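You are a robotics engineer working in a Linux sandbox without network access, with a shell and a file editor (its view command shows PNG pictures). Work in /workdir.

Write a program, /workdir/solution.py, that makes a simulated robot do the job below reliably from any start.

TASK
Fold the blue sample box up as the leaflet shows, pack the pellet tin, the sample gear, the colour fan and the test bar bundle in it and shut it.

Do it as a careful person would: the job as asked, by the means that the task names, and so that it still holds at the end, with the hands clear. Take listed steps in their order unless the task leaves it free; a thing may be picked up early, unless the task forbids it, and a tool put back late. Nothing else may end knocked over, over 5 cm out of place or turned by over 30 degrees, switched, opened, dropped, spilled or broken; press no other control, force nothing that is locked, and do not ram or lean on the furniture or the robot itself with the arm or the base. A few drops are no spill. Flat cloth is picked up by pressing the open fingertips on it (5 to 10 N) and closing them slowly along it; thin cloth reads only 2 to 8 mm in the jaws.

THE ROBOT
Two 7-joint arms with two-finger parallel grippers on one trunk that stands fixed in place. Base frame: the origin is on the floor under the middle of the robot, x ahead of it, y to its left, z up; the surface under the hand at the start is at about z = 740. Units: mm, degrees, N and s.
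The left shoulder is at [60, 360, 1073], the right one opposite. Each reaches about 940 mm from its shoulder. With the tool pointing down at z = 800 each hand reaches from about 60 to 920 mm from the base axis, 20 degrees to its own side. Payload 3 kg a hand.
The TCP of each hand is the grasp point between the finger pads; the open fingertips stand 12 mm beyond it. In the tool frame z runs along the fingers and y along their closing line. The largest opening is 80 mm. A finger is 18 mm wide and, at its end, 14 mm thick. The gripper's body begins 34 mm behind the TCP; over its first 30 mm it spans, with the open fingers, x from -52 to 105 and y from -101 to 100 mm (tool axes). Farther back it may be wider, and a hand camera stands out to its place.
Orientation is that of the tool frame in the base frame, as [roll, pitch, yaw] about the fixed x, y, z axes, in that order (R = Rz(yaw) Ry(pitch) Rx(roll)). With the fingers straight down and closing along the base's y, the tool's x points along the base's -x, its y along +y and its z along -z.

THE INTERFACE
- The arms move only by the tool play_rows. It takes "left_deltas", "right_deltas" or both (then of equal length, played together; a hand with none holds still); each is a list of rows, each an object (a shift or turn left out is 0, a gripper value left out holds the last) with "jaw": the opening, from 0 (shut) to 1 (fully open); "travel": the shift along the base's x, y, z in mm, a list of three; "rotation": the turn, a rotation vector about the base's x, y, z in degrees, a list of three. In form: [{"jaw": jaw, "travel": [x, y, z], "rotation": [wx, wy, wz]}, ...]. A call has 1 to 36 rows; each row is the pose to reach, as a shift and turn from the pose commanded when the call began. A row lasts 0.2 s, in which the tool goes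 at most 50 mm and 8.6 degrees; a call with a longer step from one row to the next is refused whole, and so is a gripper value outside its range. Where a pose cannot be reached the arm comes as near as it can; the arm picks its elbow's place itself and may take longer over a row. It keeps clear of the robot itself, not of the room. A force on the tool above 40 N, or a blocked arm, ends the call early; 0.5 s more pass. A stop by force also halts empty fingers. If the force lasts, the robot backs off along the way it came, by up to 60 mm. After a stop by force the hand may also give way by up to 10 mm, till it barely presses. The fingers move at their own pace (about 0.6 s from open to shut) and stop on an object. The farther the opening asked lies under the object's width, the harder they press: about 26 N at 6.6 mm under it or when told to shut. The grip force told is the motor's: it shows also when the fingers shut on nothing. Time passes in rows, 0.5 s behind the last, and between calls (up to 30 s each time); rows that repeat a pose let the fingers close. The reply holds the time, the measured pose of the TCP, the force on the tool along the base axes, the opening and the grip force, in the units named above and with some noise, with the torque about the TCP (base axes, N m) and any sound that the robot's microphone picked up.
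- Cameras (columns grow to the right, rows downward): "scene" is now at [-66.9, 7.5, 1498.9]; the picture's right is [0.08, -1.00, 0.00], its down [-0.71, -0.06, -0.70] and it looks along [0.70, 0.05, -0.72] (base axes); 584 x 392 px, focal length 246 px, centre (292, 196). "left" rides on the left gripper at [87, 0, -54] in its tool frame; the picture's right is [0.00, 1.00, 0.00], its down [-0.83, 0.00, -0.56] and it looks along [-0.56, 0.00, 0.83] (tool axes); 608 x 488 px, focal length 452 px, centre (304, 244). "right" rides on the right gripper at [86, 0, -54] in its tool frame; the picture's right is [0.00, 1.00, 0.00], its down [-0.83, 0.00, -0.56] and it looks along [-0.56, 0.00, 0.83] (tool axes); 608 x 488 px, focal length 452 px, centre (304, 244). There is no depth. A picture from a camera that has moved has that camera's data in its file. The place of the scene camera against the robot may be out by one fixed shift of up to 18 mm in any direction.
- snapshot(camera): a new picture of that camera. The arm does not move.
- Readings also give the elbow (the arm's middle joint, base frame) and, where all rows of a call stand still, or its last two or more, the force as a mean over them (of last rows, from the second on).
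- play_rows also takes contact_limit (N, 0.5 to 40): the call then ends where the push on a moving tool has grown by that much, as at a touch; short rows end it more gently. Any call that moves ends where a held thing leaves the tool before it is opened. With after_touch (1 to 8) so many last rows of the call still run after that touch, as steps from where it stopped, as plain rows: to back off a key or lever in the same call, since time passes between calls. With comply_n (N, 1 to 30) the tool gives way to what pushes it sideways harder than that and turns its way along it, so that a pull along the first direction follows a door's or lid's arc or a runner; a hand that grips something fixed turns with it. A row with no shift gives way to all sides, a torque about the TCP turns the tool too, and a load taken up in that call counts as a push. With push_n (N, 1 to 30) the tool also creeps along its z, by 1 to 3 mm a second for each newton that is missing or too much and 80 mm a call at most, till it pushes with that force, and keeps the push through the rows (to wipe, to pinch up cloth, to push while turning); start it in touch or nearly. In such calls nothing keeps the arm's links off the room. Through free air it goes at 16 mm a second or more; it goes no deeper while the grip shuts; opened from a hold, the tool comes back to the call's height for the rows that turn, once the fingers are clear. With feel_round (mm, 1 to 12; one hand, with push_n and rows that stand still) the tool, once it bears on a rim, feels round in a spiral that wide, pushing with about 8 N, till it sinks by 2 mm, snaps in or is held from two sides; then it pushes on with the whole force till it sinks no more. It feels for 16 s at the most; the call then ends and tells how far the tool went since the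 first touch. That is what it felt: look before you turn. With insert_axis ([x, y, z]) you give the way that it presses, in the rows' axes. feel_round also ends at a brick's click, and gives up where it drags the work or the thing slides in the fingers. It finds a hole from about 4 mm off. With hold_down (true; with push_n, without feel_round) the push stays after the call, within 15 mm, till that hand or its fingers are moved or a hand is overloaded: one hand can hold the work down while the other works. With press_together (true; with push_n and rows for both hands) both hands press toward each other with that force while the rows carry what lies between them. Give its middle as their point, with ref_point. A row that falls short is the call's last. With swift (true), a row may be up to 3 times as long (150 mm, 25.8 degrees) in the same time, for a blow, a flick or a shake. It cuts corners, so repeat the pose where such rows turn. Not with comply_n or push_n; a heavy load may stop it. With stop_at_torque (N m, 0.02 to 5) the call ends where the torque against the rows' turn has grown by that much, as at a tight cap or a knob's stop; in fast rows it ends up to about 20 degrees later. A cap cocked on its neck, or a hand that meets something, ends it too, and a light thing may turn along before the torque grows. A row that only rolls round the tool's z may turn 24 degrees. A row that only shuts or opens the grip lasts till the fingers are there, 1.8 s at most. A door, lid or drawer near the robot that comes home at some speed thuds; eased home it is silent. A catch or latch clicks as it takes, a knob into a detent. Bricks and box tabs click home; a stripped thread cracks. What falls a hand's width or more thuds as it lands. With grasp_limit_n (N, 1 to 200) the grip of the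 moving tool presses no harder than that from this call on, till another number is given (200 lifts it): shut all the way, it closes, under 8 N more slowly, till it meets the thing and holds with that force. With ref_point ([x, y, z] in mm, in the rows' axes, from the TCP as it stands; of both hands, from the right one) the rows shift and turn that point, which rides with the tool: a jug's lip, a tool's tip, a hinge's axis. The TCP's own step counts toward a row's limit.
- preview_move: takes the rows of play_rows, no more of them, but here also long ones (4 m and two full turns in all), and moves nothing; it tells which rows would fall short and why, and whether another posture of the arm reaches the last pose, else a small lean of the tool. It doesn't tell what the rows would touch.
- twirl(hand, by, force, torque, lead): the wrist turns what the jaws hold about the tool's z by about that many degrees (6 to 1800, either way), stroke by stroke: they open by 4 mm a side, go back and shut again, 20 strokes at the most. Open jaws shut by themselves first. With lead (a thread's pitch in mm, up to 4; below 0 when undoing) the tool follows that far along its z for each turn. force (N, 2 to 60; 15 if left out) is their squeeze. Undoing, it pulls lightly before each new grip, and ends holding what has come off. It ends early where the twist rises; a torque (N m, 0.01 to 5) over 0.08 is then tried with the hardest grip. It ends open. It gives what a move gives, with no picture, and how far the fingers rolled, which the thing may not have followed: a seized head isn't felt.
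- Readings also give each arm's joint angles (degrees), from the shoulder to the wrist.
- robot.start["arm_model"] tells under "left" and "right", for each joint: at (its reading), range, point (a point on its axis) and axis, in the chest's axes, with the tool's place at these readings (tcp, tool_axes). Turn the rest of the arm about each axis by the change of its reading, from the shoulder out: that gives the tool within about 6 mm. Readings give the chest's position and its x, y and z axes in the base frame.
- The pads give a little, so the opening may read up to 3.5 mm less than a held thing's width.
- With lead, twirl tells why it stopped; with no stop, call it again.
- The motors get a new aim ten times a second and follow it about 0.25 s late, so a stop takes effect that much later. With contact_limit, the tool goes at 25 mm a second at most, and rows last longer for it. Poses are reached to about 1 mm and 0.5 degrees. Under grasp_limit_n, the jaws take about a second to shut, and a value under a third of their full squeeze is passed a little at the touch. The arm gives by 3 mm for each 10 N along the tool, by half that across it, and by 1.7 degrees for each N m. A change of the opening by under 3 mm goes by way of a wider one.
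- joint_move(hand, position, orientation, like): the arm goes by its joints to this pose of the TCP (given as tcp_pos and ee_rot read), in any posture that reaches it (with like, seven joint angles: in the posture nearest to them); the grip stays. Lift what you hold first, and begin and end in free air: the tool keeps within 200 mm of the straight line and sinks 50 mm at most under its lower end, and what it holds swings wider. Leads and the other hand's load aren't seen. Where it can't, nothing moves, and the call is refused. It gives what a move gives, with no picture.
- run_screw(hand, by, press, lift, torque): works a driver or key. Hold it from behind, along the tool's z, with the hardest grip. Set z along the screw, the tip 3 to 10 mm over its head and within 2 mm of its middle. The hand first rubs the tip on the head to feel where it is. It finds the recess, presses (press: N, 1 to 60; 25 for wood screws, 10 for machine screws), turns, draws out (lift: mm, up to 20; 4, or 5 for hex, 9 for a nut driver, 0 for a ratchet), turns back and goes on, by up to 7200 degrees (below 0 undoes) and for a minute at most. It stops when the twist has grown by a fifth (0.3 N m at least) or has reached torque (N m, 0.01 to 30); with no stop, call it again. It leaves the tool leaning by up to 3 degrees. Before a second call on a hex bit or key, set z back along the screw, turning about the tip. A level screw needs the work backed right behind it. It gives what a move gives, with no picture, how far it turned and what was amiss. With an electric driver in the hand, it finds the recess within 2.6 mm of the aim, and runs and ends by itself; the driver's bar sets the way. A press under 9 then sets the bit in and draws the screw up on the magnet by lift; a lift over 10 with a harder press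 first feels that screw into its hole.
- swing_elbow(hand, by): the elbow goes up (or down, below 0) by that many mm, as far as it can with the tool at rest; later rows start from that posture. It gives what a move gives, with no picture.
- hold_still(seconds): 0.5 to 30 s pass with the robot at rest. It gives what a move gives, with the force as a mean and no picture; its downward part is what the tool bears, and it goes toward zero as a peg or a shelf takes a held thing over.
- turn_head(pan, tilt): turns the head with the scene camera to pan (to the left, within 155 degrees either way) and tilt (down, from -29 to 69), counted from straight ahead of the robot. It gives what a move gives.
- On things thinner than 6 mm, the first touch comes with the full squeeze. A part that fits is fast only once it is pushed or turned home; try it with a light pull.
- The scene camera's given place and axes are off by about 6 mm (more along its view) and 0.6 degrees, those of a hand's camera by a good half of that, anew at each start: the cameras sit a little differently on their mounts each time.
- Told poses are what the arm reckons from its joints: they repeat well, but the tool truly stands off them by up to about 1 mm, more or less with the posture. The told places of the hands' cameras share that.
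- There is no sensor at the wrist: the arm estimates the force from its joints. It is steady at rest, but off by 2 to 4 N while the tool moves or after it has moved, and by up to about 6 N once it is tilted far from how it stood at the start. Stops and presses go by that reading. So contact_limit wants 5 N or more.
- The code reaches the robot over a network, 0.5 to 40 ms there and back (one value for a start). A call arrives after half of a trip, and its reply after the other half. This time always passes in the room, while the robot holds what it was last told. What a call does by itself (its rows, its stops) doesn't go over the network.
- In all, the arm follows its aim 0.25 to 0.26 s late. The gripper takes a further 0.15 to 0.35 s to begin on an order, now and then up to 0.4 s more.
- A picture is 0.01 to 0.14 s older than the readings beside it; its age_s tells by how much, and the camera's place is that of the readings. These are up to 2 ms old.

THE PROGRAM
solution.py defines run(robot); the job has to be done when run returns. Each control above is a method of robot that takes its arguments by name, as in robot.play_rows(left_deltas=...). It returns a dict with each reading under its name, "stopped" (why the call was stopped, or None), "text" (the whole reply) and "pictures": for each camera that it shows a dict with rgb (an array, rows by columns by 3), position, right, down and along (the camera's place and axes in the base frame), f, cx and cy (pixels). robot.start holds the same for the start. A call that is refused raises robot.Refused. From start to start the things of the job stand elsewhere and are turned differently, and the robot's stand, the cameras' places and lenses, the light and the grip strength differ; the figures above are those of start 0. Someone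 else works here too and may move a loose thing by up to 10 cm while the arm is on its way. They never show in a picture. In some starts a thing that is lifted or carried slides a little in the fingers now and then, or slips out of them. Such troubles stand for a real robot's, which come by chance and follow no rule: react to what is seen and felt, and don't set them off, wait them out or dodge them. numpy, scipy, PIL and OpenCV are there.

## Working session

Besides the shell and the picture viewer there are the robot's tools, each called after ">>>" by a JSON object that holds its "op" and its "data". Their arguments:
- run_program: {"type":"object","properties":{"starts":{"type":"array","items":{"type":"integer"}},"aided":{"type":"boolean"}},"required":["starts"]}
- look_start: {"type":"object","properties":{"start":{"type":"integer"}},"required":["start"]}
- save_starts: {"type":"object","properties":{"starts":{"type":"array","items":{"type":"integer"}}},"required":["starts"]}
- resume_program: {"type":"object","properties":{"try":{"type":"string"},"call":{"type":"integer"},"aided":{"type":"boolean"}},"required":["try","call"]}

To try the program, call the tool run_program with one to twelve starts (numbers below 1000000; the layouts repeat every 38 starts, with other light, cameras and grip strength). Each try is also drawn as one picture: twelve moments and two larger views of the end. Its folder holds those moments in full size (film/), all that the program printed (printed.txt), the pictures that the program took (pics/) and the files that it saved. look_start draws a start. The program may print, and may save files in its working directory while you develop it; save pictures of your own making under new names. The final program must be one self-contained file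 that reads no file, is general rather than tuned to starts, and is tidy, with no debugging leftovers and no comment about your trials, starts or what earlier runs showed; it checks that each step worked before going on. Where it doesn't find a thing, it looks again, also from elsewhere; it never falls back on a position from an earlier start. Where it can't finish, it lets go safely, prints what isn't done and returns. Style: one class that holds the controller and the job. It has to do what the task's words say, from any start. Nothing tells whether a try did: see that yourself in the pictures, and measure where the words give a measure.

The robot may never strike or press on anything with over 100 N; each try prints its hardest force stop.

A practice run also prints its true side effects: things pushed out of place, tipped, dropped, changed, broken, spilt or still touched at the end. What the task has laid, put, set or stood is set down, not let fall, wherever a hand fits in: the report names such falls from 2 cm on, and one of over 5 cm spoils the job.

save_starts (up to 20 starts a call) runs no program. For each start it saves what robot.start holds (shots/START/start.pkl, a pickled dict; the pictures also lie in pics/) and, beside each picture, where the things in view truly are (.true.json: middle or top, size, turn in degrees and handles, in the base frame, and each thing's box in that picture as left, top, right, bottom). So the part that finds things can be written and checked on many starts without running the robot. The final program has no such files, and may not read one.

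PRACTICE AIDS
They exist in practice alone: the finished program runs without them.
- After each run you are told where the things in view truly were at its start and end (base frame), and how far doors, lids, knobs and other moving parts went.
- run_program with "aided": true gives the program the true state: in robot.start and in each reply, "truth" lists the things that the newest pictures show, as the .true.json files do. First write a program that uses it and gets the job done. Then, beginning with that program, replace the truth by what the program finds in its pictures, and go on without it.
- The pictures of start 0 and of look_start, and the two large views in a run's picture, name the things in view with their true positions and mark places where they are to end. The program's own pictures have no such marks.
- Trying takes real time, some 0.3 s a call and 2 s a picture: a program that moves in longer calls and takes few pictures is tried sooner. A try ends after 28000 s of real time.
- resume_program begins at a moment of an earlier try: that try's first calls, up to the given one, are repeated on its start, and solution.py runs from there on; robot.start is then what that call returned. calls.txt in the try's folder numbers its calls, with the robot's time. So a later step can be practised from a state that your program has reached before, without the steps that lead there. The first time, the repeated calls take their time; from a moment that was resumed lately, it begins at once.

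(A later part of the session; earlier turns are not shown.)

```bash
cd /workdir && cat final.py | sed -n 1,520p
```

```text
"""Folds the blue sample box, packs the four samples in it and shuts it.

Places are given in the box's frame: u runs across the blank, away from the robot, v along it toward
the lid, z up from the table. A hand's place is that of the middle between its fingertips.
The steps are written for a lid that lies to the robot's left; for one that lies to its right, all readings,
pictures and moves are mirrored, and each hand plays the other's part.
"""
import re
from contextlib import suppress
from functools import partial
from itertools import product, starmap

import cv2
import numpy as np
from scipy.optimize import least_squares
from scipy.spatial.transform import Rotation

HANDS = ("left", "right")
CAMERAS = ("left", "right", "scene")
SIDE = {"left": 1, "right": -1}
OPPOSITE = {"left": "right", "right": "left", "scene": "scene"}
SHOULDER = {"left": np.array([60.0, 360.0]), "right": np.array([60.0, -360.0])}
TABLE = 740.0
TIP = 12.0
UP = np.array([0.0, 0.0, 1.0])
# The least and the greatest level distance of a wrist from its shoulder.
NEAREST, FARTHEST = 320.0, 770.0
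# Where each hand looks at the box from, and a posture there that leaves the arms room beside each other.
HOME = {"left": np.array([0, 290, 230]), "right": np.array([0, -150, 230])}
POSTURE = {"left": [-15, -6, 22, 138, 3, 46, -82], "right": [-8, 6, 32, 126, -4, 49, -66]}
# The hand behind its fingers as boxes: bounds along the tool's x, its y, and back from the fingertips.
BODY = [(-20, 20, -102, 102, 45, 76), (-32, 32, -102, 102, 76, 112), (-50, 50, -50, 50, 112, 300),
        (-52, -20, -18, 18, 50, 100), (68, 105, -22, 22, 48, 95), (20, 90, -15, 15, 80, 115)]

# Outlines: (distance from the crease, one end, other end).
SIDE_WALL = [(0, -83.3, 83.3), (51, -83.3, 83.3)]
FAR_EAR = [(0, 94.5, 140.5), (38.7, 94.5, 140.5), (59, 94.5, 130.8)]
NEAR_EAR = [(distance, -high, -low) for distance, low, high in FAR_EAR]
WING = [(0, 144, 295.3), (15, 149.3, 289.4), (29, 165.2, 283.8), (43.1, 191.4, 278.2)]
# Panel: parent, outward direction in the flat blank, the crease's distance from the floor's middle, outline.
PANELS = {
    "floor": (None, (0, 1), -86.5, [(0, -91.5, 91.5), (173, -91.5, 91.5)]),
    "far side": ("floor", (1, 0), 91.5, SIDE_WALL),
    "near side": ("floor", (-1, 0), 91.5, SIDE_WALL),
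    "far front ear": ("far side", (0, -1), 83.3, FAR_EAR),
    "far back ear": ("far side", (0, 1), 83.3, FAR_EAR),
    "near front ear": ("near side", (0, -1), 83.3, NEAR_EAR),
    "near back ear": ("near side", (0, 1), 83.3, NEAR_EAR),
    "front wall": ("floor", (0, -1), 86.5, [(0, -91.5, 91.5), (50.9, -91.5, 91.5)]),
    "wall top": ("front wall", (0, -1), 137.4, [(0, -88.5, 88.5), (6.8, -88.5, 88.5)]),
    "inner wall": ("wall top", (0, -1), 144.2, [(0, -88.5, 88.5), (48.6, -86, 86)]),
    "back wall": ("floor", (0, 1), 86.5, [(0, -91.5, 91.5), (51.2, -91.5, 91.5)]),
    "lid": ("back wall", (0, 1), 137.7, [(0, -87, 87), (163, -87, 87)]),
    "far wing": ("lid", (1, 0), 87, WING),
    "near wing": ("lid", (-1, 0), 87, WING),
    "flap": ("lid", (0, 1), 300.7, [(0, -82.8, 82.8), (43.7, -70.7, 70.7)]),
}
ROLLED = ("front wall", "wall top", "inner wall")
LOCKED = (90, 82, 97)
# The least angle at which each crease has to rest for the later steps to work.
ENOUGH = {"far side": 86, "near side": 86, "far front ear": 70, "near front ear": 70, "far back ear": 70,
          "near back ear": 70, "front wall": 80, "far wing": 89, "near wing": 89, "flap": 48, "back wall": 27}
# Sample: length, width where it is gripped, height at which its colour shows.
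ITEMS = {"pellet tin": (46, 48, 18), "sample gear": (46, 46, 16),
         "colour fan": (70, 34, 15), "test bar bundle": (75, 12, 8)}
BERTHS = {"pellet tin": (-38, 30), "sample gear": (-38, -27), "colour fan": (31, -28), "test bar bundle": (31, 24)}
# Ways to come down on a sample: lean toward the shoulder, lean about the closing line, height over the usual.
APPROACHES = [(0, 0, 0), (0, 0, 6), (8, 0, 0), (16, 0, 0), (24, 0, 0), (8, 16, 0), (12, 24, 0), (12, 34, 0),
              (-8, 0, 0), (-16, 0, 0)]
# The leaflet's lean, its dark drawings as ellipses on its face, and points on its face and stand.
SLOPE = 35.0
DRAWINGS = [(-101, 54, 34, 34), (100, 59, 41, 30), (-155, 153, 40, 22), (150, 226, 42, 14)]
LEAFLET = np.array([(8 + 0.7 * z, y, z) for z in range(0, 266, 22) for y in range(-210, 211, 15)]
                   + [(x, y, z) for z in range(0, 266, 22) for y in (-210, 210) for x in range(200, int(0.7 * z), -20)])


def cos(angle):
    return np.cos(np.radians(angle))


def sin(angle):
    return np.sin(np.radians(angle))


def turn(x=0.0, y=0.0, z=0.0):
    return Rotation.from_rotvec([x, y, z], degrees=True).as_matrix()


def stance(yaw=0.0, lean_u=0.0, lean_v=0.0):
    """Axes of a hand that points down. At yaw 0 its camera faces the robot's side; a lean tips its top that way."""
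    return turn(-lean_v, lean_u) @ turn(z=yaw) @ np.diag([-1.0, 1.0, -1.0])


def foremost(axes, direction, gap=0.0):
    """The offset from the middle between the fingertips to their part that lies foremost along direction."""
    along = np.array(direction, float) @ axes[:, :2]
    return axes[:, :2] @ (np.sign(along) * (np.abs(along) > 0.2) * [8.7, 14 + gap / 2])


def sag(axes, gap=0.0):
    """How far the fingertips' lowest corner lies under the middle between them."""
    return np.abs(axes[2, :2]) @ [8.7, 14 + gap / 2]


def lifted(tips, height):
    return np.maximum(tips, [-np.inf, -np.inf, height])


def placed(points, pose):
    """Base coordinates of points on a thing that lies on the table at pose (x, y, yaw)."""
    return np.asarray(points, float) @ turn(z=pose[2]).T + [pose[0], pose[1], TABLE]


def within(points, pose):
    return (np.asarray(points, float) - [pose[0], pose[1], TABLE]) @ turn(z=pose[2])


def shape(angles):
    """Corners of both faces of each panel, for these crease angles."""
    frames, faces = {None: (np.eye(3), 1.5 * UP)}, {}
    for name, (parent, out, crease, outline) in PANELS.items():
        out, along = np.array([*out, 0.0]), np.abs([out[1], out[0], 0.0])
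        axes, shift = frames[parent]
        fold = turn(angles[name] * out[1], -angles[name] * out[0])
        axes, shift = frames[name] = axes @ fold, shift + crease * axes @ (out - fold @ out)
        ring = np.array([(d, a) for d, a, _ in outline] + [(d, b) for d, _, b in outline[::-1]])
        middle = ((ring + [crease, 0]) @ [out, along]) @ axes.T + shift
        faces[name] = np.array([middle + 1.5 * axes[:, 2], middle - 1.5 * axes[:, 2]])
    return faces


def sample(image, pixels):
    """The image's values at an array (rows, columns, 2) of pixel places; zero outside it."""
    pixels = pixels.astype(np.float32)
    return cv2.remap(image, pixels[..., 0], pixels[..., 1], cv2.INTER_LINEAR)


class BoxPacker:
    """The controller and the job. A step that doesn't go as planned raises RuntimeError."""

    def __init__(self, robot):
        self.robot, self.reading = robot, robot.start
        self.lid_side = 1
        self.aim = {hand: self.measured(hand) for hand in HANDS}
        self.gap = dict.fromkeys(HANDS, 80.0)
        self.carrier = self.origin = None
        self.finished, self.clicks = True, 0
        self.white = {camera: np.ones(3) for camera in CAMERAS}
        self.mounts = {camera: np.zeros(6) for camera in CAMERAS}
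        self.pose = np.array([600.0, 0.0, 0.0])
        self.angles = dict.fromkeys(PANELS, 0.0)
        self.crease = -86.5
        self.table = self.leaflet = self.workplace = None
        self.items = {}

    # Moving

    def real(self, name):
        """The hand or camera that plays this part."""
        return name if self.lid_side > 0 else OPPOSITE[name]

    def mirror(self, vector, turning=False):
        """Converts a place or a turn from the robot's base frame to the job's, or back."""
        return np.array(vector, float) * ([self.lid_side, 1, self.lid_side] if turning else [1, self.lid_side, 1])

    def read(self, hand, quantity):
        return self.reading[f"{self.real(hand)}_{quantity}"]

    def measured(self, hand):
        angles = self.mirror(self.read(hand, "ee_rot"), turning=True)
        return self.mirror(self.read(hand, "tcp_pos")), Rotation.from_euler("xyz", angles, degrees=True).as_matrix()

    def tip(self, hand, aimed=False):
        place, axes = self.aim[hand] if aimed else self.measured(hand)
        return within(place + TIP * axes[:, 2], self.pose)

    def excess(self, hand, tip, axes):
        """The shift by which the wrist would lie too far from its shoulder, or too near it."""
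        outward = (tip - 220 * axes[:, 2] - within([*SHOULDER[hand], TABLE], self.pose)) * [1, 1, 0]
        distance = np.linalg.norm(outward)
        return outward * (1 - np.clip(distance, NEAREST, FARTHEST) / distance)

    def overreach(self, hand, tip, axes):
        return np.linalg.norm(self.excess(hand, tip, axes))

    def delta(self, hand, place, axes, gap):
        swing = Rotation.from_matrix(axes @ self.aim[hand][1].T).as_rotvec(degrees=True)
        return {"travel": self.mirror(place - self.aim[hand][0]).tolist(),
                "rotation": self.mirror(swing, turning=True).tolist(), "jaw": float(np.clip(gap / 80, 0, 1))}

    def play(self, rows, **options):
        """Plays rows of (TCP, axes, gap), given in the base frame."""
        while any(rows.values()):
            deltas = {self.real(hand) + "_deltas": [self.delta(hand, *row) for row in rows[hand][:36]] for hand in rows}
            self.reading = self.robot.play_rows(**deltas, **options)
            self.clicks += self.reading["text"].count("click")
            stop = self.reading["stopped"] or ("out of reach" if "out of reach" in self.reading["text"] else "")
            done = int(re.search(r"row (\d+)|$", stop).group(1) or 1) if stop else 36
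            for hand in rows:
                *self.aim[hand], self.gap[hand] = rows[hand][:done][-1]
            if stop:
                self.aim = {hand: self.measured(hand) for hand in HANDS}
                if self.carrier or "left the tool" not in stop:
                    raise RuntimeError(stop)
            rows = {hand: rows[hand][done - bool(stop):] for hand in rows}

    def move(self, ways, speed=200.0, dwell=0, **options):
        """Moves each hand through its waypoints (tip, stance, gap); what a waypoint leaves out stays as it is."""
        rows = {hand: [(*self.aim[hand], self.gap[hand])] for hand in ways}
        for waypoints in zip(*ways.values()):
            legs, count = {}, 1
            for hand, waypoint in zip(ways, waypoints):
                place, axes, gap = rows[hand][-1]
                tip, new_axes, new_gap = (*waypoint, None, None)[:3]
                new_axes = axes if new_axes is None else turn(z=self.pose[2]) @ new_axes
                shift = placed(tip, self.pose) - TIP * new_axes[:, 2] - place
                swing = Rotation.from_matrix(new_axes @ axes.T).as_rotvec(degrees=True)
                legs[hand] = shift, swing, 0 if new_gap is None else new_gap - gap
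                count = max(count, np.ceil(np.linalg.norm(shift) * 5 / speed), np.ceil(np.linalg.norm(swing) / 7.5))
            for hand, (shift, swing, opening) in legs.items():
                place, axes, gap = rows[hand][-1]
                rows[hand] += [(place + part * shift, turn(*part * swing) @ axes, gap + part * opening)
                               for part in np.arange(1, count + 1) / count]
        self.play({hand: way[1:] + way[-1:] * dwell for hand, way in rows.items()}, **options)

    def go(self, hand, *waypoints, **options):
        self.move({hand: waypoints}, **options)

    def wait(self, seconds):
        self.reading = self.robot.hold_still(seconds=seconds)

    def ease(self, hands):
        """Slowly takes the load off those of the hands that press on something."""
        self.move({hand: [(self.tip(hand),)] for hand in hands
                   if np.linalg.norm(self.tip(hand) - self.tip(hand, True)) > 3}, speed=25)

    def hop(self, targets, height=80.0):
        """Takes hands to their targets by way of this height. Each turns where it is farther from the other."""
        self.ease(targets)
        ways = {}
        for hand, (tip, axes, gap) in targets.items():
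            here, there = lifted([self.tip(hand, True), tip], height)
            if len(targets) == 1:
                ways[hand] = [(here,), (there, axes, gap), (tip,)]
            elif here[2] >= there[2]:
                ways[hand] = [(here,), ([there[0], here[1], min(here[2], 280)], axes, gap), (there,), (tip,)]
            else:
                ways[hand] = [(here,), ([here[0], *there[1:]],), (there, axes, gap), (tip,)]
        self.move(ways, dwell=1)
        self.aim.update({hand: self.measured(hand) for hand in targets})

    def home(self):
        """Takes both hands to where they overlook the box."""
        top = max(corners[..., 2].max() for corners in shape(self.angles).values())
        self.hop({hand: (HOME[hand] - 1.5 * self.excess(hand, HOME[hand], stance()), stance(-90 * SIDE[hand]), 80)
                  for hand in HANDS}, np.clip(top + 30, 110, 225))
        for hand in HANDS:
            if abs(self.read(hand, "joint angles")[2] - POSTURE[hand][2]) > 14:
                with suppress(self.robot.Refused):
                    self.reading = self.robot.joint_move(hand=self.real(hand), position=self.read(hand, "tcp_pos"),
                                                         orientation=self.read(hand, "ee_rot"), like=POSTURE[hand])
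                    self.aim[hand] = self.measured(hand)

    def stand_by(self, *hands):
        """Raises hands to their own sides, out of the head camera's view of the table."""
        self.ease(hands)
        self.move({hand: [(lifted(self.tip(hand, True), 240),),
                          (within([390, 360 * SIDE[hand], TABLE + 478], self.pose), stance(-self.pose[2]), 80)]
                   for hand in hands}, dwell=1)

    def give(self, hand, force):
        """How far beyond a contact the yielding arm has to aim to press with this force."""
        outward = np.r_[self.aim[hand][0][:2] - SHOULDER[hand], 0] @ turn(z=self.pose[2])
        soft = 0.6 * outward / np.linalg.norm(outward) + 0.8 * UP
        return 0.28 * np.array(force, float) + 0.3 * soft * (soft @ force)

    def hold(self, hand, spot, axes, gap, force, other=None):
        """Presses the card down at spot with one hand, while the other, if given, goes to its waypoint."""
        spot = np.array(spot, float) + UP * sag(axes, gap)
        self.hop({each: (spot + 5 * UP, axes, gap) if each == hand else other
                  for each in (HANDS if other else [hand])}, max(85, spot[2] + 30))
        unloaded, first = self.read(hand, "force")[2], -0.7 * force[2]
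        self.go(hand, (spot - UP,), (spot - self.give(hand, first * UP),), speed=15, dwell=2)
        sunk, pressed = spot[2] - self.tip(hand)[2], self.read(hand, "force")[2] - unloaded
        if not -2.5 < sunk < 4.2:
            raise RuntimeError("the card isn't where the holding hand came down")
        self.go(hand, (spot - sunk * UP + self.give(hand, force) / max(1, pressed / (first + 1)),), speed=15)

    def feel_table(self, hand, level):
        """Touches what lies under the fingertips, known to be this high; gives their reading for the table top."""
        self.go(hand, ([*self.tip(hand, True)[:2], level + sag(self.aim[hand][1]) - 2.6],), speed=12, dwell=1)
        return self.tip(hand)[2] - level

    def feel_edge(self, hand, waypoint, inward):
        """Moves a finger against a card edge that it should meet at the waypoint; gives how much farther in it is."""
        self.aim[hand] = self.measured(hand)
        for depth in (2.5, 5, 7.5, 10):
            self.go(hand, (waypoint[0] + depth * inward, *waypoint[1:]), speed=12)
            if (self.tip(hand, True) - self.tip(hand)) @ inward > 1.7:
                return (self.tip(hand) - waypoint[0]) @ inward
        raise RuntimeError("the finger didn't meet the card's edge")

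    # Seeing the box

    def develop(self, camera, picture):
        """A picture, brightened if dark, with its colours balanced on the grey table and the blue card marked."""
        rgb = cv2.GaussianBlur(picture["rgb"][:, ::self.lid_side].astype(np.float32), (0, 0), 0.6) + 1
        rgb *= np.clip(110 / np.percentile(rgb[..., 1], 75), 1, 2.5)
        grey = rgb[(rgb.min(2) > 0.68 * rgb.max(2)) & (rgb.min(2) > 70) & (rgb.max(2) < 250)]
        if len(grey) > 0.1 * rgb[..., 0].size:
            self.white[camera] = np.median(grey / grey.mean(1, keepdims=True), axis=0)
        rgb /= self.white[camera]
        red, green, blue = cv2.split(cv2.GaussianBlur(rgb, (0, 0), 0.7))
        card = np.clip(((blue - red) / (blue + red + 12) - 0.08) / 0.14, 0, 1)
        card *= np.clip(((green - red) / (np.abs(blue - red) + 1) - 0.15) / 0.1, 0, 1)
        axes = self.mirror([picture["right"], picture["down"], picture["along"]]).T * [self.lid_side, 1, 1]
        return dict(picture, camera=camera, rgb=rgb, card=card, pale=rgb[..., 0] - 0.5 * rgb[..., 2], axes=axes,
                    position=self.mirror(picture["position"]), cx=self.lid_side * picture["cx"] % rgb.shape[1])

    def project(self, view, points):
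        mount = self.mounts[view["camera"]]
        seen = ((points - view["position"]) @ view["axes"] - mount[:3]) @ turn(*mount[3:])
        return seen[..., :2] / np.maximum(seen[..., 2:], 20) * view["f"] + [view["cx"] - 0.5, view["cy"] - 0.5]

    def silhouette(self, view, faces):
        mask = np.zeros(view["card"].shape, np.uint8)
        for corners in faces.values():
            pixels = self.project(view, placed(corners, self.pose)).reshape(-1, 2)
            cv2.fillConvexPoly(mask, cv2.convexHull(np.int32(16 * pixels)), 1, cv2.LINE_8, 4)
        return mask

    def rim(self, view, reach):
        """Pairs points on the box's expected outline with the nearest card edge in the picture.

        Gives for each its weights on the corners, its normal and the edge's offset, and the share found.
        """
        faces = shape(self.angles)
        corners = placed(np.concatenate([f.reshape(-1, 3) for f in faces.values()]), self.pose)
        pixels, unit = self.project(view, corners), np.eye(len(corners))
        weights, normals, first = [], [], 0
        for count in (f.shape[1] for f in faces.values()):
            middle = pixels[first:first + count].mean(0)
            for ends in first + np.c_[np.arange(count), np.roll(np.arange(count), -1)]:
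                run = pixels[ends[1]] - pixels[ends[0]]
                length = np.linalg.norm(run) + 1e-6
                normal = np.array([run[1], -run[0]]) / length
                normal *= np.sign(normal @ (pixels[ends[0]] - middle))
                ends = ends + count * ((pixels[ends + count] - pixels[ends]).sum(0) @ normal > 0)
                parts = np.linspace(0, 1, 2 + min(int(length / 7), 24))[1:-1, None]
                weights.append((1 - parts) * unit[ends[0]] + parts * unit[ends[1]])
                normals.append(np.tile(normal, (len(parts), 1)))
            first += 2 * count
        weights, normals = np.concatenate(weights), np.concatenate(normals)
        points, steps = weights @ pixels, np.arange(-reach - 3, reach + 3.1, 0.25)
        lines = points[:, None] + steps[:, None] * normals[:, None]
        free = ~sample(self.silhouette(view, faces), lines[:, steps > 1.6]).any(1)
        free &= ((lines > 1) & (lines < np.array(view["card"].shape[::-1]) - 2)).all((1, 2))
        if view["camera"] in HANDS:
            free &= (points[:, 1] < 0.74 * len(view["card"])) | (np.abs(points[:, 0] - view["cx"]) < 0.27 * view["f"])
        pale, card = sample(view["pale"], lines), sample(view["card"], lines)
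        rise = cv2.GaussianBlur(pale[:, 16:-8] - pale[:, 8:-16], (9, 1), 2)
        rise *= (np.maximum(card[:, :-24], card[:, 6:-18]) > 0.3) & (card[:, 24:] < 0.3) & (pale[:, 24:] > 24)
        best = rise.argmax(1)
        found = free & (rise.max(1) > 12) & (best > 0) & (best < rise.shape[1] - 1)
        offsets = (points * normals).sum(1) + steps[12 + best]
        return weights[found], normals[found], offsets[found], (found.sum() + 5) / (free.sum() + 8)

    def fit(self, views, creases=(), calibrate=False, reaches=(16, 8, 4, 3)):
        """Refines the box's pose, these crease angles and, if asked, the cameras' mounts on the card's outline.

        Gives the share of the outline that each hand's picture bears out.
        """
        cameras = CAMERAS if calibrate else ()
        doubt = np.ravel([np.repeat([6.0, 0.5] if camera == "scene" else [2.5, 0.3], 3) for camera in cameras])
        expected = np.array([self.angles[name] for name in creases])

        def misfit(values, rims):
            self.pose, angles, mounts = np.split(values, [3, 3 + len(creases)])
            self.angles.update(zip(creases, angles))
            self.mounts.update(zip(cameras, mounts.reshape(-1, 6)))
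            corners = placed(np.concatenate([f.reshape(-1, 3) for f in shape(self.angles).values()]), self.pose)
            off = np.concatenate([(weights @ self.project(view, corners) * normals).sum(1) - offsets
                                  for view, (weights, normals, offsets, _) in zip(views, rims)])
            return np.r_[np.sign(off) * np.sqrt(np.log1p((off / slack) ** 2)), (angles - expected) / 8, mounts / doubt]

        for reach in reaches:
            slack = reach / 4
            rims = [self.rim(view, reach / 2 if view["camera"] == "scene" else reach) for view in views]
            start = np.concatenate([self.pose, [self.angles[n] for n in creases], *[self.mounts[c] for c in cameras]])
            misfit(least_squares(misfit, start, args=(rims,), method="lm", ftol=1e-4).x, rims)
        return np.array([self.rim(view, 2.5)[3] for view in views if view["camera"] in HANDS])

    def scan(self, views, creases, choices):
        """Of these choices for the creases' angles, takes the one that covers the blue in the pictures best."""
        def cover(choice):
            faces = shape({**self.angles, **dict(zip(creases, np.atleast_1d(choice)))})
            return sum((view["card"][self.silhouette(view, faces) > 0] - 0.5).sum() for view in views)

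        now = [self.angles[name] for name in creases]
        best = max(choices, key=lambda choice: cover(choice) - np.abs(np.subtract(choice, now)).max())
        self.angles.update(zip(creases, np.atleast_1d(best)))

    def search(self, views, points, weights, pose, span, swing):
        """The pose within span and swing at which points of positive weight fall on blue and the others don't."""
        step = span / 16
        while step > 1:
            steps = np.arange(-span, span + 0.1, step)
            shifts, best = np.array(list(product(steps, steps, [0]))), []
            for yaw in pose[2] + np.arange(-swing, swing + 0.1, step / 4):
                spots = placed(points, (*pose[:2], yaw)) + shifts[:, None]
                scores = sum(sample(view["card"], self.project(view, spots)) @ weights for view in views)
                best.append((scores.max(), *(pose[:2] + shifts[scores.argmax(), :2]), yaw))
            pose, span, swing, step = np.array(max(best)[1:]), step, step / 4, step / 3
        return pose

    def search_box(self, view, span, swing):
        points = np.array(list(product(range(-180, 181, 18), range(-230, 390, 18), [3])))
        inside = sample(self.silhouette(view, shape(self.angles)), self.project(view, placed([points], self.pose)))
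        self.pose = self.search([view], points, inside[0] - 0.4, self.pose, span, swing)

    def find_leaflet(self, views):
        """Finds the leaflet by its four dark drawings."""
        across, up = np.array(list(product(range(-200, 201, 12), range(18, 250, 12)))).T
        drawn = np.any([np.hypot((across - a) / wide, (up - b) / high) < 1 for a, b, wide, high in DRAWINGS], axis=0)
        points = self.mirror(np.c_[up * sin(SLOPE), across, up * cos(SLOPE)])
        pose = self.search(views[-1:], points, drawn - 0.2, self.mirror([self.table[0, 0] + 450, 50, 0]), 300, 25)
        self.leaflet = self.search(views, points, drawn - 0.4, pose, 20, 0.5)
        return sample(views[-1]["card"], self.project(views[-1], placed([points[drawn]], self.leaflet))).mean() > 0.45

    def find_table(self, view):
        """Finds the light table top's bounds at its dark rim."""
        def edge(start, direction):
            way = np.arange(0, 1100, 3.0)[:, None] * direction + start
            band = way[:, None] + np.arange(-90, 91, 10)[:, None] * np.cross(direction, UP)
            red = np.median(sample(view["rgb"][..., 0], self.project(view, band)), axis=1)
            dark = np.argmax(red[15:] < 0.6 * red[:-15])
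            return way[15 + dark]

        front = edge(np.array([self.pose[0] + 100, self.pose[1] - 300, TABLE]), np.array([-1, 0, 0]))[0]
        right, left = (edge(np.array([front + 150, self.pose[1] + away, TABLE]), np.array([0, np.sign(away), 0]))[1]
                       for away in (-240, 340))
        self.table = np.array([[front, right], [front + 700, left]])

    def detect(self, view, name, middle, span):
        """The pose of a sample that lies on the table within span of middle, or None."""
        length, width, level = ITEMS[name]
        level += 3 * (np.abs(within([*middle[:2], TABLE], self.pose)) < 85).all()
        step = 1.0 if span < 200 else 2.0
        steps = np.arange(-span, span, step)
        ground = np.stack(np.meshgrid(middle[0] + steps, middle[1] + steps, [TABLE + level]), -1)[:, :, 0]
        leaflet = cv2.convexHull(np.int32(self.project(view, placed(LEAFLET, self.leaflet))))
        top = sample(cv2.fillConvexPoly(view["rgb"].copy(), leaflet, 0), self.project(view, ground))
        top *= ((ground[..., :2] > self.table[0] - 25) & (ground[..., :2] < self.table[1] + 25)).all(2)[..., None]

        def disc(outer, inner=0.0):
            radius = step * np.hypot(*np.mgrid[-int(outer / step):int(outer / step) + 1,
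                                               -int(outer / step):int(outer / step) + 1])
            return np.uint8((radius <= outer) & (radius >= inner))

        if name == "sample gear":
            light = cv2.GaussianBlur(top.min(2), (0, 0), 1.5 / step)
            ring, brightest = cv2.erode(light, disc(17, 9), borderValue=0), cv2.dilate(top.max(2), disc(17, 9))
            hole = (ring - light) / (ring + 20) * (ring > 0.55 * brightest)
            return np.array([*ground.reshape(-1, 3)[hole.argmax(), :2], 0]) if hole.max() > 0.15 else None
        red, green, blue = cv2.split(cv2.GaussianBlur(top, (0, 0), 1.2 / step) + 5)
        warm, yellowish = green < 0.85 * red - 12, green - blue > 0.16 * (red - blue)
        mask = {"colour fan": (red < 0.92 * green - 10) & (blue < 0.95 * green - 6),
                "test bar bundle": warm & yellowish, "pellet tin": warm & ~yellowish}[name]
        mask = cv2.morphologyEx(np.uint8(mask), cv2.MORPH_OPEN, disc(3))
        peak = ground.reshape(-1, 3)[cv2.GaussianBlur(np.float32(mask), (0, 0), 0.4 * length / step).argmax()]
        spots = ground[mask > 0]
        spots = np.float32(spots - peak)[np.linalg.norm(spots - peak, axis=1) < 0.7 * length, :2]
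        if len(spots) * step ** 2 < 0.25 * length * width:
            return None
        hull = cv2.convexHull(np.ascontiguousarray(spots))
        (x, y), (long, wide), yaw = cv2.minAreaRect(hull)
        if not 0.8 < max(long, wide) / length < 1.3 or cv2.contourArea(hull) < 0.68 * long * wide:
            return None
        return np.array([peak[0] + x, peak[1] + y, yaw + 90 * (wide > long)])

    # Looking

    def shoot(self, *cameras):
        pictures = [self.robot.snapshot(camera=camera)["pictures"][camera] for camera in map(self.real, cameras)]
        return list(map(self.develop, cameras, pictures))

    def note_items(self, views):
        """Updates the places of the samples that these pictures show; gives their names."""
        seen = set()
        for name in ITEMS:
            around = (self.items[name], 150) if name in self.items else (self.table.mean(0), 700)
            found = [pose for view in views if (pose := self.detect(view, name, *around)) is not None]
            if name in self.items:
                found.sort(key=lambda pose: np.linalg.norm((pose - around[0])[:2]))
            if found:
                self.items[name] = found[0]
                seen.add(name)
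        return seen

    def survey(self):
        """Finds the table, the leaflet, the blank and the samples, and calibrates the cameras on the blank."""
        for (pan, tilt), side in product(((5, 48), (20, 45), (-15, 45)), (1, -1)):
            self.stand_by(*HANDS)
            self.lid_side = side
            self.reading = self.robot.turn_head(pan=pan * side, tilt=tilt)
            self.aim = {hand: self.measured(hand) for hand in HANDS}
            views = self.shoot(*CAMERAS)
            self.mounts = {camera: np.zeros(6) for camera in CAMERAS}
            self.pose = np.array([600 * cos(pan), 600 * sin(pan), 0])
            self.search_box(views[-1], 280, 70)
            if self.fit(views, calibrate=True).min() < 0.6:
                continue
            self.home()
            if self.fit(views + self.shoot(*HANDS), calibrate=True, reaches=(24, 12, 6, 3, 3)).min() < 0.5:
                continue
            self.find_table(views[-1])
            if self.find_leaflet(views):
                break
        else:
            raise RuntimeError("the blank and the leaflet weren't found")
```

```bash
cd /workdir && sed -n 520,900p final.py
```

```text
            raise RuntimeError("the blank and the leaflet weren't found")
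        foot = placed(LEAFLET, self.leaflet)[:, 0].min()
        self.workplace = np.array([max(min(555, foot - 250), self.table[0, 0] + 115), 10, 3])
        for name in set(ITEMS) - self.note_items(views):
            self.seek(name)

    def seek(self, name):
        """Looks for a sample over the whole table, from one place after another."""
        self.items.pop(name, None)
        self.stand_by(*HANDS)
        for x, y, z in ((390, 360, 478), (330, 220, 380), (330, 520, 380), (620, 480, 380), (620, 220, 380)):
            self.move({hand: [(within([x, y * SIDE[hand], TABLE + z], self.pose),)] for hand in HANDS}, dwell=1)
            if name in self.note_items(self.shoot(*CAMERAS)):
                return self.stand_by(*HANDS)
        raise RuntimeError(f"the {name} wasn't found")

    def guess(self, views, creases):
        """Searches the whole range of these creases' angles."""
        for name in creases:
            if name == "front wall":
                self.scan(views, ROLLED, [LOCKED, *product(range(0, 73, 6), range(0, 101, 10), [0])])
            elif name == "lid":
                self.scan(views, ("back wall", "lid"), product(range(30, 91, 5), range(0, 96, 6)))
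                self.scan(views, ("flap",), range(10, 91, 5))
            else:
                self.scan(views, (name,), range(-30 * name.endswith("ear"), 112, 3))

    def look(self, *changed):
        """Measures the box's pose and creases from above, searching widely for the creases just worked on."""
        try:
            self.home()
        except RuntimeError as trouble:
            self.recover(trouble)
            self.home()
        for again in range(3):
            if again == 2:
                self.stand_by(*HANDS)
            views = self.shoot(*CAMERAS)
            if again:
                self.search_box(views[-1], 150, 35)
            self.guess(views, changed)
            before = self.pose
            self.fit(views, reaches=(24, 12, 6))
            if np.abs(self.pose - before).max() > 4:
                self.guess(views, changed)
            creases = [name for name, angle in self.angles.items()
                       if name in changed or (angle > 3 and name not in ROLLED[1:] and not name.endswith("ear"))]
            shares = self.fit(views, creases, reaches=(10, 5, 3))
            if (shares.mean() if again else shares.min()) > 0.5:
                self.note_items(views)
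                if again == 2:
                    self.home()
                return
        raise RuntimeError("the box doesn't look as expected")

    # Handling the samples

    def spot(self, name):
        return within([*self.items[name][:2], TABLE], self.pose)

    def inside(self, name):
        return name in self.items and self.angles["front wall"] > 70 and (np.abs(self.spot(name)[:2]) < 85).all()

    def packed(self, name):
        return self.inside(name) and np.linalg.norm(self.spot(name)[:2] - BERTHS[name]) < 12

    def obstacles(self, but):
        """Points on the box, the leaflet and the other samples."""
        points = [within(placed(LEAFLET, self.leaflet), self.pose)]
        for corners in (faces.mean(0) for faces in shape(self.angles).values()):
            for low, high in zip(corners, np.roll(corners, 1, axis=0)):
                edge = np.linspace(low, high, 1 + int(np.linalg.norm(high - low) / 12), endpoint=False)
                points.extend(np.linspace(edge, corners.mean(0), 4, endpoint=False))
        for name in self.items.keys() - {but}:
            length, width, _ = ITEMS[name]
            outline = [(length * cos(a) / 1.8, max(width, 20) * sin(a) / 1.8, 19) for a in range(0, 360, 20)]
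            points.append(within(placed(outline, self.items[name]), self.pose))
        points = np.concatenate(points)
        return points[points[:, 2] > 4]

    @staticmethod
    def clearance(points, tip, axes, gap, load=None):
        """The distance of a hand, and of the sample in it, from the nearest of the points."""
        boxes = BODY + [(-9, 9, -gap / 2 - 15, gap / 2 + 15, 0, 22), (-12, 12, -gap / 2 - 24, gap / 2 + 24, 22, 45)]
        if load:
            boxes.append((-ITEMS[load][0] / 2, ITEMS[load][0] / 2, -gap / 2, gap / 2, -14, 15))
        boxes, local = np.array(boxes), ((points - tip) @ axes * [1, 1, -1])[:, None]
        return np.linalg.norm(np.maximum(boxes[:, ::2] - local, local - boxes[:, 1::2]).clip(0), axis=2).min()

    def wrist_yaw(self, hand, yaw):
        """This yaw or the opposite one, whichever suits the hand's wrist."""
        low = -90 - 45 * SIDE[hand] - self.pose[2]
        return low + np.clip((yaw - low) % 180, 2, 178)

    def choose_grasp(self, name, hands, present=None):
        """The hand, tip, stance and gap that take the sample with most room and least lean."""
        length, width, _ = ITEMS[name]
        points, gap, lie = self.obstacles(name), width + 22, self.items[name][2] - self.pose[2]
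        holds = [(yaw, 0, 0) for yaw in range(0, 180, 15)]
        if length > 1.5 * width:
            holds = list(product([lie], (0, -18, 18), (0, -24, 24)))
        grasps = []
        for hand, (yaw, askew, offset), (lean, pitch, rise) in product(hands, holds, APPROACHES):
            toward = within([*SHOULDER[hand], TABLE], self.pose) - self.spot(name)
            yaw = self.wrist_yaw(hand, yaw + askew)
            ahead = np.array([cos(yaw), sin(yaw), 0])
            axes = stance(yaw, *(lean * toward / np.linalg.norm(toward) + pitch * ahead * np.sign(ahead @ toward))[:2])
            level = 13 if self.inside(name) else 4.5 + rise + 0.8 * sag(axes, width)
            tip = self.spot(name) + [offset * cos(lie), offset * sin(lie), level]
            room = min(self.clearance(points, tip + back, axes, gap)
                       for back in (0, 50 * UP, 100 * UP, -65 * axes[:, 2], -130 * axes[:, 2]))
            sight = np.linspace(tip + 12 * UP, tip + axes @ [87, 0, -100], 12)
            hidden = np.linalg.norm(points[:, None] - sight[2:], axis=2).min() < 10
            uneven = max(0, abs(axes[2, 1]) * (14 + width) - 6)
            short = self.overreach(hand, tip, axes)
            cost = ((abs(lean) + pitch) / 2 + 2.5 * rise + abs(askew) / 1.5 + abs(offset) / 2 + 15 * (uneven + hidden)
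                    + short + short ** 2 / 8 + np.linalg.norm(toward) / 30
                    + abs(yaw + 30 * SIDE[hand]) / 60 - 12 * np.sqrt(min(room, 20)))
            cost += 0 if present is None else 8 * np.abs(axes - present[1]).max() + np.linalg.norm(tip - present[0]) / 9
            grasps.append((cost, hand, tip, axes, gap))
        return min(grasps, key=lambda grasp: grasp[0])[1:]

    def pick(self, name):
        """Looks at the sample from close by until it lies where expected, then grips it."""
        if name not in self.items:
            self.seek(name)
        hand, tip, axes, gap = self.choose_grasp(name, HANDS)
        self.stand_by(*(other for other in HANDS if other != hand))
        still = False
        for attempt, height in enumerate((190, 65, 24) * 3):
            self.hop({hand: (tip - height * axes[:, 2], axes, 80 if height > 100 else gap)}, 0 if still else 280)
            found = self.detect(self.shoot(hand)[0], name, self.items[name], 150)
            if found is not None:
                self.items[name], before = found, (tip, axes)
                _, tip, axes, gap = self.choose_grasp(name, [hand], before)
                still = np.linalg.norm(tip - before[0]) < 7 and np.abs(axes - before[1]).max() < 0.2
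                if still and attempt > 1:
                    break
            elif height > 100:
                expected, still = self.spot(name), False
                self.seek(name)
                if np.linalg.norm(self.spot(name) - expected) > 12:
                    raise RuntimeError(f"the {name} wasn't where it had been seen")
        self.go(hand, (tip + 20 * UP, axes, gap), speed=100)
        self.go(hand, (tip,), contact_limit=10)
        self.go(hand, (tip, axes, 0), dwell=2)
        if not -7 < self.read(hand, "gripper_width") - ITEMS[name][1] < 9:
            self.let_go(hand)
            raise RuntimeError(f"the fingers missed the {name}")
        return hand, axes

    def let_go(self, hand):
        self.carrier = None
        tip = self.tip(hand, True)
        self.go(hand, (tip, None, min(80, self.read(hand, "gripper_width") + 11)), dwell=2)
        self.go(hand, (tip + 20 * UP,), (tip + 80 * UP,), speed=100)

    def carry(self, hand, name, axes, goal, goal_axes):
        """Takes the gripped sample to the goal by the lowest free way and sets it down there."""
        points, start, width = self.obstacles(name), self.tip(hand, True), ITEMS[name][1]
        swing = Rotation.from_matrix(goal_axes @ axes.T).as_rotvec(degrees=True)
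        routes = [[start, (start + goal) / 2, goal]]
        routes += [[start, (u, max(start[1], 340), 0), (u, v, 0), (u - 60, v - 70, 0), goal]
                   for u, v in product((175, 208, 225), (130, 170))]
        ways = []
        for route in routes:
            way = []
            for leg, (here, there) in enumerate(zip(route, route[1:])):
                for part in np.linspace(0, 1, 2 + int(np.linalg.norm(np.subtract(there, here)) / 18)):
                    tip = (here + part * np.subtract(there, here)) * [1, 1, 0]
                    turned = turn(*swing * (1 if leg else part)) @ axes
                    height = next((z for z in (22, 32, 48, 62, 76, 92, 115, 140, 170, 200, 240)
                                   if self.clearance(points, tip + z * UP, turned, width, name) > 8), 290)
                    way.append((tip + height * UP, turned))
            ways.append(way)
        way = min(ways, key=lambda w: sum(tip[2] ** 2 + 2000 * self.overreach(hand, tip, a) for tip, a in w))
        heights = [tip[2] for tip, _ in way]
        way = [([*tip[:2], max(heights[max(0, i - 1):i + 3])], turned) for i, (tip, turned) in enumerate(way)]
        self.carrier, self.origin = hand, (name, start, axes)
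        self.go(hand, *way, (goal + 8 * UP,), speed=110)
        if self.read(hand, "gripper_width") < 0.6 * width:
            raise RuntimeError(f"the {name} slipped out of the fingers")
        with suppress(RuntimeError):
            self.go(hand, (goal,), contact_limit=10)
        self.let_go(hand)
        self.items[name] = np.r_[placed(goal, self.pose)[:2], np.degrees(np.arctan2(*self.aim[hand][1][1::-1, 0]))]
        found = self.detect(self.shoot(hand)[0], name, self.items[name], 100)
        if found is None:
            self.seek(name)
        else:
            self.items[name] = found

    def hindrance(self, places):
        """How far samples at these places reach into the room needed to move the blank and to fold it."""
        def depth(pose, low, high):
            spots = within(np.c_[places, np.zeros(len(places))], pose)[:, :2]
            beyond = np.maximum(low - spots, spots - high)
            return 42 - np.linalg.norm(beyond.clip(0), axis=1) - beyond.max(1).clip(None, 0)

        poses = [self.pose] if self.staged() else np.linspace(self.pose, self.workplace, 6)
        return np.max([depth(pose, (-165, -225), (165, 370)) for pose in poses]
                      + [depth(poses[-1], (-30, -280), (70, 455))], axis=0)

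    def park(self, name, hand, axes):
        """Sets the gripped sample down on a free part of the table, out of the way and in easy reach."""
        places = np.array(list(product(*(np.arange(low + 55, high - 55, 12) for low, high in self.table.T))))
        others = np.array([pose[:2] for other, pose in self.items.items() if other != name])
        leaflet = placed(LEAFLET[LEAFLET[:, 2] == 0], self.leaflet)[:, :2]
        distances = np.linalg.norm(places - SHOULDER[hand], axis=1)
        faults = [self.hindrance(places) + 25, distances - FARTHEST + 30, NEAREST + 30 - distances,
                  110 - np.linalg.norm(places[:, None] - others, axis=2).min(1),
                  130 - np.linalg.norm(places[:, None] - leaflet, axis=2).min(1),
                  (90 - np.minimum(places - self.table[0], self.table[1] - places).min(1)) / 4]
        place = places[np.argmin(12 * np.clip(faults, 0, None).sum(0) + np.hypot(*(places - self.items[name][:2]).T))]
        self.carry(hand, name, axes, within([*place, TABLE + self.tip(hand, True)[2] + 0.5], self.pose), axes)

    def in_the_way(self):
        return [name for name, pose in self.items.items()
                if not self.inside(name) and self.hindrance(pose[None, :2])[0] > 0]

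    def make_room(self):
        for _ in range(5):
            if not self.in_the_way():
                return
            for name in self.in_the_way():
                self.attempt(lambda: self.park(name, *self.pick(name)))
            self.look()
        raise RuntimeError("the samples couldn't be moved out of the way")

    def pack(self, name):
        hand, axes = self.pick(name)
        if -axes[2, 2] < cos(4) or np.linalg.norm((self.tip(hand) - self.spot(name))[:2]) > 10:
            self.park(name, hand, axes)
            hand, axes = self.pick(name)
        length, width, _ = ITEMS[name]
        yaw = 0 if length > 1.5 * width else -90 * SIDE[hand]
        self.carry(hand, name, axes, np.array([*BERTHS[name], 13.0]), stance(yaw))

    def repack(self):
        self.pack(next(name for name in ITEMS if not self.inside(name)))

    # Folding

    def staged(self):
        return (np.abs(self.pose - self.workplace) < [12, 20, 3]).all() or max(self.angles.values()) > 15

    def stage(self):
        """Pushes the blank to the workplace, with a fingertip of each hand in a corner of its outline."""
        front, back = within(placed([(0, -160, 0), (0, 310, 0)], self.workplace), self.pose)[:, 0]
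        slide = 0.6 * abs(within(placed((0, 0, 0), self.workplace), self.pose)[1])
        sides = {"right": 1 if front + 0.45 * back < slide / 2 else -1}
        sides["left"] = 1 if back + 0.45 * front + sides["right"] * slide < 0 else -1
        corners = {"left": np.array([97.5 * sides["left"], 311, 0]), "right": np.array([99 * sides["right"], -158, 0])}
        poses = np.linspace(self.pose, self.workplace, 6)

        def way(hand, axes):
            return [(within(placed(corners[hand], pose), self.pose), turn(z=pose[2] - self.pose[2]) @ axes)
                    for pose in poses]

        def strain(hand, axes):
            return max(self.overreach(hand, *waypoint) for waypoint in way(hand, axes))

        leaning = [stance(0, lean) for lean in (0, -8, 8, -16, 16, -24, 24)]
        stances = {hand: min(leaning, key=partial(strain, hand)) for hand in HANDS}
        self.hop({hand: (corners[hand] * [0.5, 0.85, 0] + 11 * UP, stances[hand], 0) for hand in HANDS})
        for hand in HANDS:
            corners[hand][2] = self.feel_table(hand, 3) + 1.2
        beside = {hand: corners[hand] + [4 * sides[hand], 4 * SIDE[hand], 0] for hand in HANDS}
        self.move({hand: [(self.tip(hand) + 6 * UP,), (beside[hand] + 8 * UP,)] for hand in HANDS}, speed=80)
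        self.move({hand: [(beside[hand],), (corners[hand],)] for hand in HANDS}, speed=15)
        self.move({hand: way(hand, stances[hand]) for hand in HANDS}, speed=45)
        self.pose = self.workplace.copy()

    def fold(self, hand, name, yaw, along, aside, angle, seconds, holder):
        """Prises a flat panel up by its edge, bends it over to this angle and keeps it there to set the crease."""
        _, out, crease, outline = PANELS[name]
        out, width = np.array([*out, 0.0]), outline[-1][0]
        hinge, table = crease * out + [0, along, 0], 0.0

        def at(inset, bent, lean, lift=0.0, push=0.0):
            axes, radius = stance(yaw, *lean * out[:2]), width - inset
            z = radius * sin(bent) + lift + np.interp(bent, [0, 90, 180], [table + 0.4, 1.5, 3])
            heave = min(bent / 4, 4) * (push > 0)
            force = UP * (heave * cos(bent) - push * sin(bent)) - out * (push * cos(bent) + heave * sin(bent))
            touch = hinge + out * (radius * cos(bent) + sin(bent)) + UP * z
            return touch - foremost(axes, -out) + self.give(hand, force), axes, 0

        flat = self.angles[name] < 6
        self.hold(*holder, other=at(11 if flat else -6, 0, 0, 7))
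        if flat:
            table = self.feel_table(hand, 3)
            self.go(hand, at(11, 0, 0, 6), at(-6, 0, -1.5, 5), speed=50)
            self.go(hand, at(-4, 0, -1.5, 0.4), speed=12)
            hinge -= out * self.feel_edge(hand, at(0, 0, -1.5, 0.4), -out)
            self.go(hand, at(1, 0, -1.5, 0, 16), speed=12)
            self.go(hand, *[at(1.5, bent, -1.5, 0, 16) for bent in (8, 16, 22, 30)], speed=30)
        clear = at(-5, 25 * flat, 0, 3)
        hinge[1] += aside
        self.go(hand, clear, at(-5, 0, 0, 3), speed=60)
        self.go(hand, at(-2, 0, 0, 2), at(1, 0, 0, 2, 12), at(2, 10, 6, 1, 11), at(4.5, 20, 12, 0, 6), speed=18)
        sweep = [bent for bent in (32, 45, 60, 75, 90, 105, 120, 132, 144, 156) if bent < angle - 3] + [angle]
        self.go(hand, *[at(np.interp(bent, [20, 45, 70], [6.5, 8.5, 9.5]), bent, min(25, 12 + bent / 7, 180 - bent))
                        for bent in sweep], speed=35)
        self.wait(seconds)
        rest = 0.55 * angle - 15
        self.go(hand, *[at(9, bent, 22) for bent in np.linspace(angle - 20, rest, 5)], at(9, rest, 22, 40), speed=80)
        self.angles[name] = rest + 15

    def fold_near_side(self):
        self.fold("right", "near side", 0, -10, -32, 162, 15, ("left", (38, 10, 3), stance(0, 25), 80, (-7, 0, -27)))

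    def fold_far_side(self):
        self.fold("left", "far side", 0, 8, 34, 162, 15, ("right", (-40, -15, 3), stance(0, -20), 80, (7, 0, -27)))

    def fold_near_wing(self):
        self.fold("right", "near wing", 0, 232, -27, 164, 9, ("left", (50, 250, 3), stance(0, 27), 80, (-7, 0, -27)))

    def fold_far_wing(self):
        self.fold("left", "far wing", 0, 218, 32, 166, 9, ("right", (-45, 195, 3), stance(0, -20), 80, (7, 0, -27)))

    def fold_flap(self):
        """Leaves the flap short of a right angle, so that it springs against the front wall and holds the lid."""
        self.fold("left", "flap", -90, 0, 0, 104, 8, ("right", (0, 188, 3), stance(90), 80, (0, 7, -25)))

    def fold_ears(self, end):
        """Bends the front (-1) or back (1) ears far inward, so that they come to rest square to the sides."""
        hand, axes = "left" if end > 0 else "right", stance(0, 0, 6 * end)

        def at(side, bent, lift=0.0):
            along, push = np.array([[-side * sin(bent), end * cos(bent), 0], [-side * cos(bent), -end * sin(bent), 0]])
            touch = [side * 94, end * 83.3, 33 + lift] + 45 * along - 1.5 * push
            return touch - foremost(axes, push) * [1, 1, 0], axes, 0

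        holder = ("right", (0, -172, 3), stance(90, 0, -12)) if end > 0 else ("left", (0, 215, 3), stance())
        self.hold(*holder, 80, (0, 0, -16), other=at(end, -50, 50))
        for side in (end, -end):
            self.hop({hand: at(side, -50)})
            self.go(hand, *[at(side, bent) for bent in np.linspace(-15, 157 + end, 11)], speed=70)
            self.wait(8)
            self.go(hand, *[at(side, bent) for bent in (120, 90, 60)], at(side, 60, 45), speed=120)
            self.angles[f"{'far' if side > 0 else 'near'} {'back' if end > 0 else 'front'} ear"] = 92

    def locked(self):
        return self.angles["front wall"] >= ENOUGH["front wall"] and self.clicks > 0

    def outer(self, v, z, lean=0.0, gap=0.0):
        """A waypoint that puts the outside of the leading finger this far behind the front wall's crease."""
        axes = stance(0, 0, -lean)
        return np.array([50, self.crease + v, z]) - axes[:, 1] * (14 + gap / 2), axes, gap

    def hold_floor(self, other):
        self.hold("left", (-20, 46, 3), stance(-15, 12, 26), 0, (0, -2, -20), other)

    def rolled(self):
        return sum(self.angles[name] for name in ROLLED)

    def raise_front(self):
        """Prises the front wall up by its edge, then presses on that edge to bend the crease along its top."""
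        outer = self.outer
        self.hold_floor(outer(-116, 7))
        table = self.feel_table("right", 0) + 0.3
        self.go("right", outer(-116, table + 0.6), speed=12, dwell=1)
        if self.rolled() < 10:
            self.crease += self.feel_edge("right", outer(-108.5, table + 0.3), np.array([0, 1, 0]))
        self.go("right", outer(-104.5, table), speed=12)
        self.go("right", *[outer((bent / 25 - 104.5) * cos(bent), (104.5 - bent / 25) * sin(bent) + table, 0.6 * bent)
                           for bent in (4, 8, 15, 22, 30, 40, 50)], speed=50)
        curl = [(-35, 88, 38), (-18, 86, 43), (4, 81, 46), (18, 78, 36)]
        for lead in ([(-51, 86, 33)], [(-67, 98, 38), (-54, 82, 38)]):
            self.go("right", *starmap(outer, lead + curl), speed=40, dwell=5)
            self.go("right", *starmap(outer, [(5, 98, 36), (-50, 110, 36), (-85, 110, 36)]), speed=120)

    def lock_front(self):
        """Rolls the inner wall over the ears, pinches it flat and pushes its tabs home with the palm."""
        def inner(v, z, lean, gap, tilt=0.0):
            axes = stance(0, tilt, -lean)
            return np.array([50, self.crease + v, z]) + axes[:, 1] * gap / 2, axes, gap

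        outer = self.outer
        self.hold_floor(outer(-105, 60, 36))
        self.go("right", outer(-85, 45, 36), speed=120)
```

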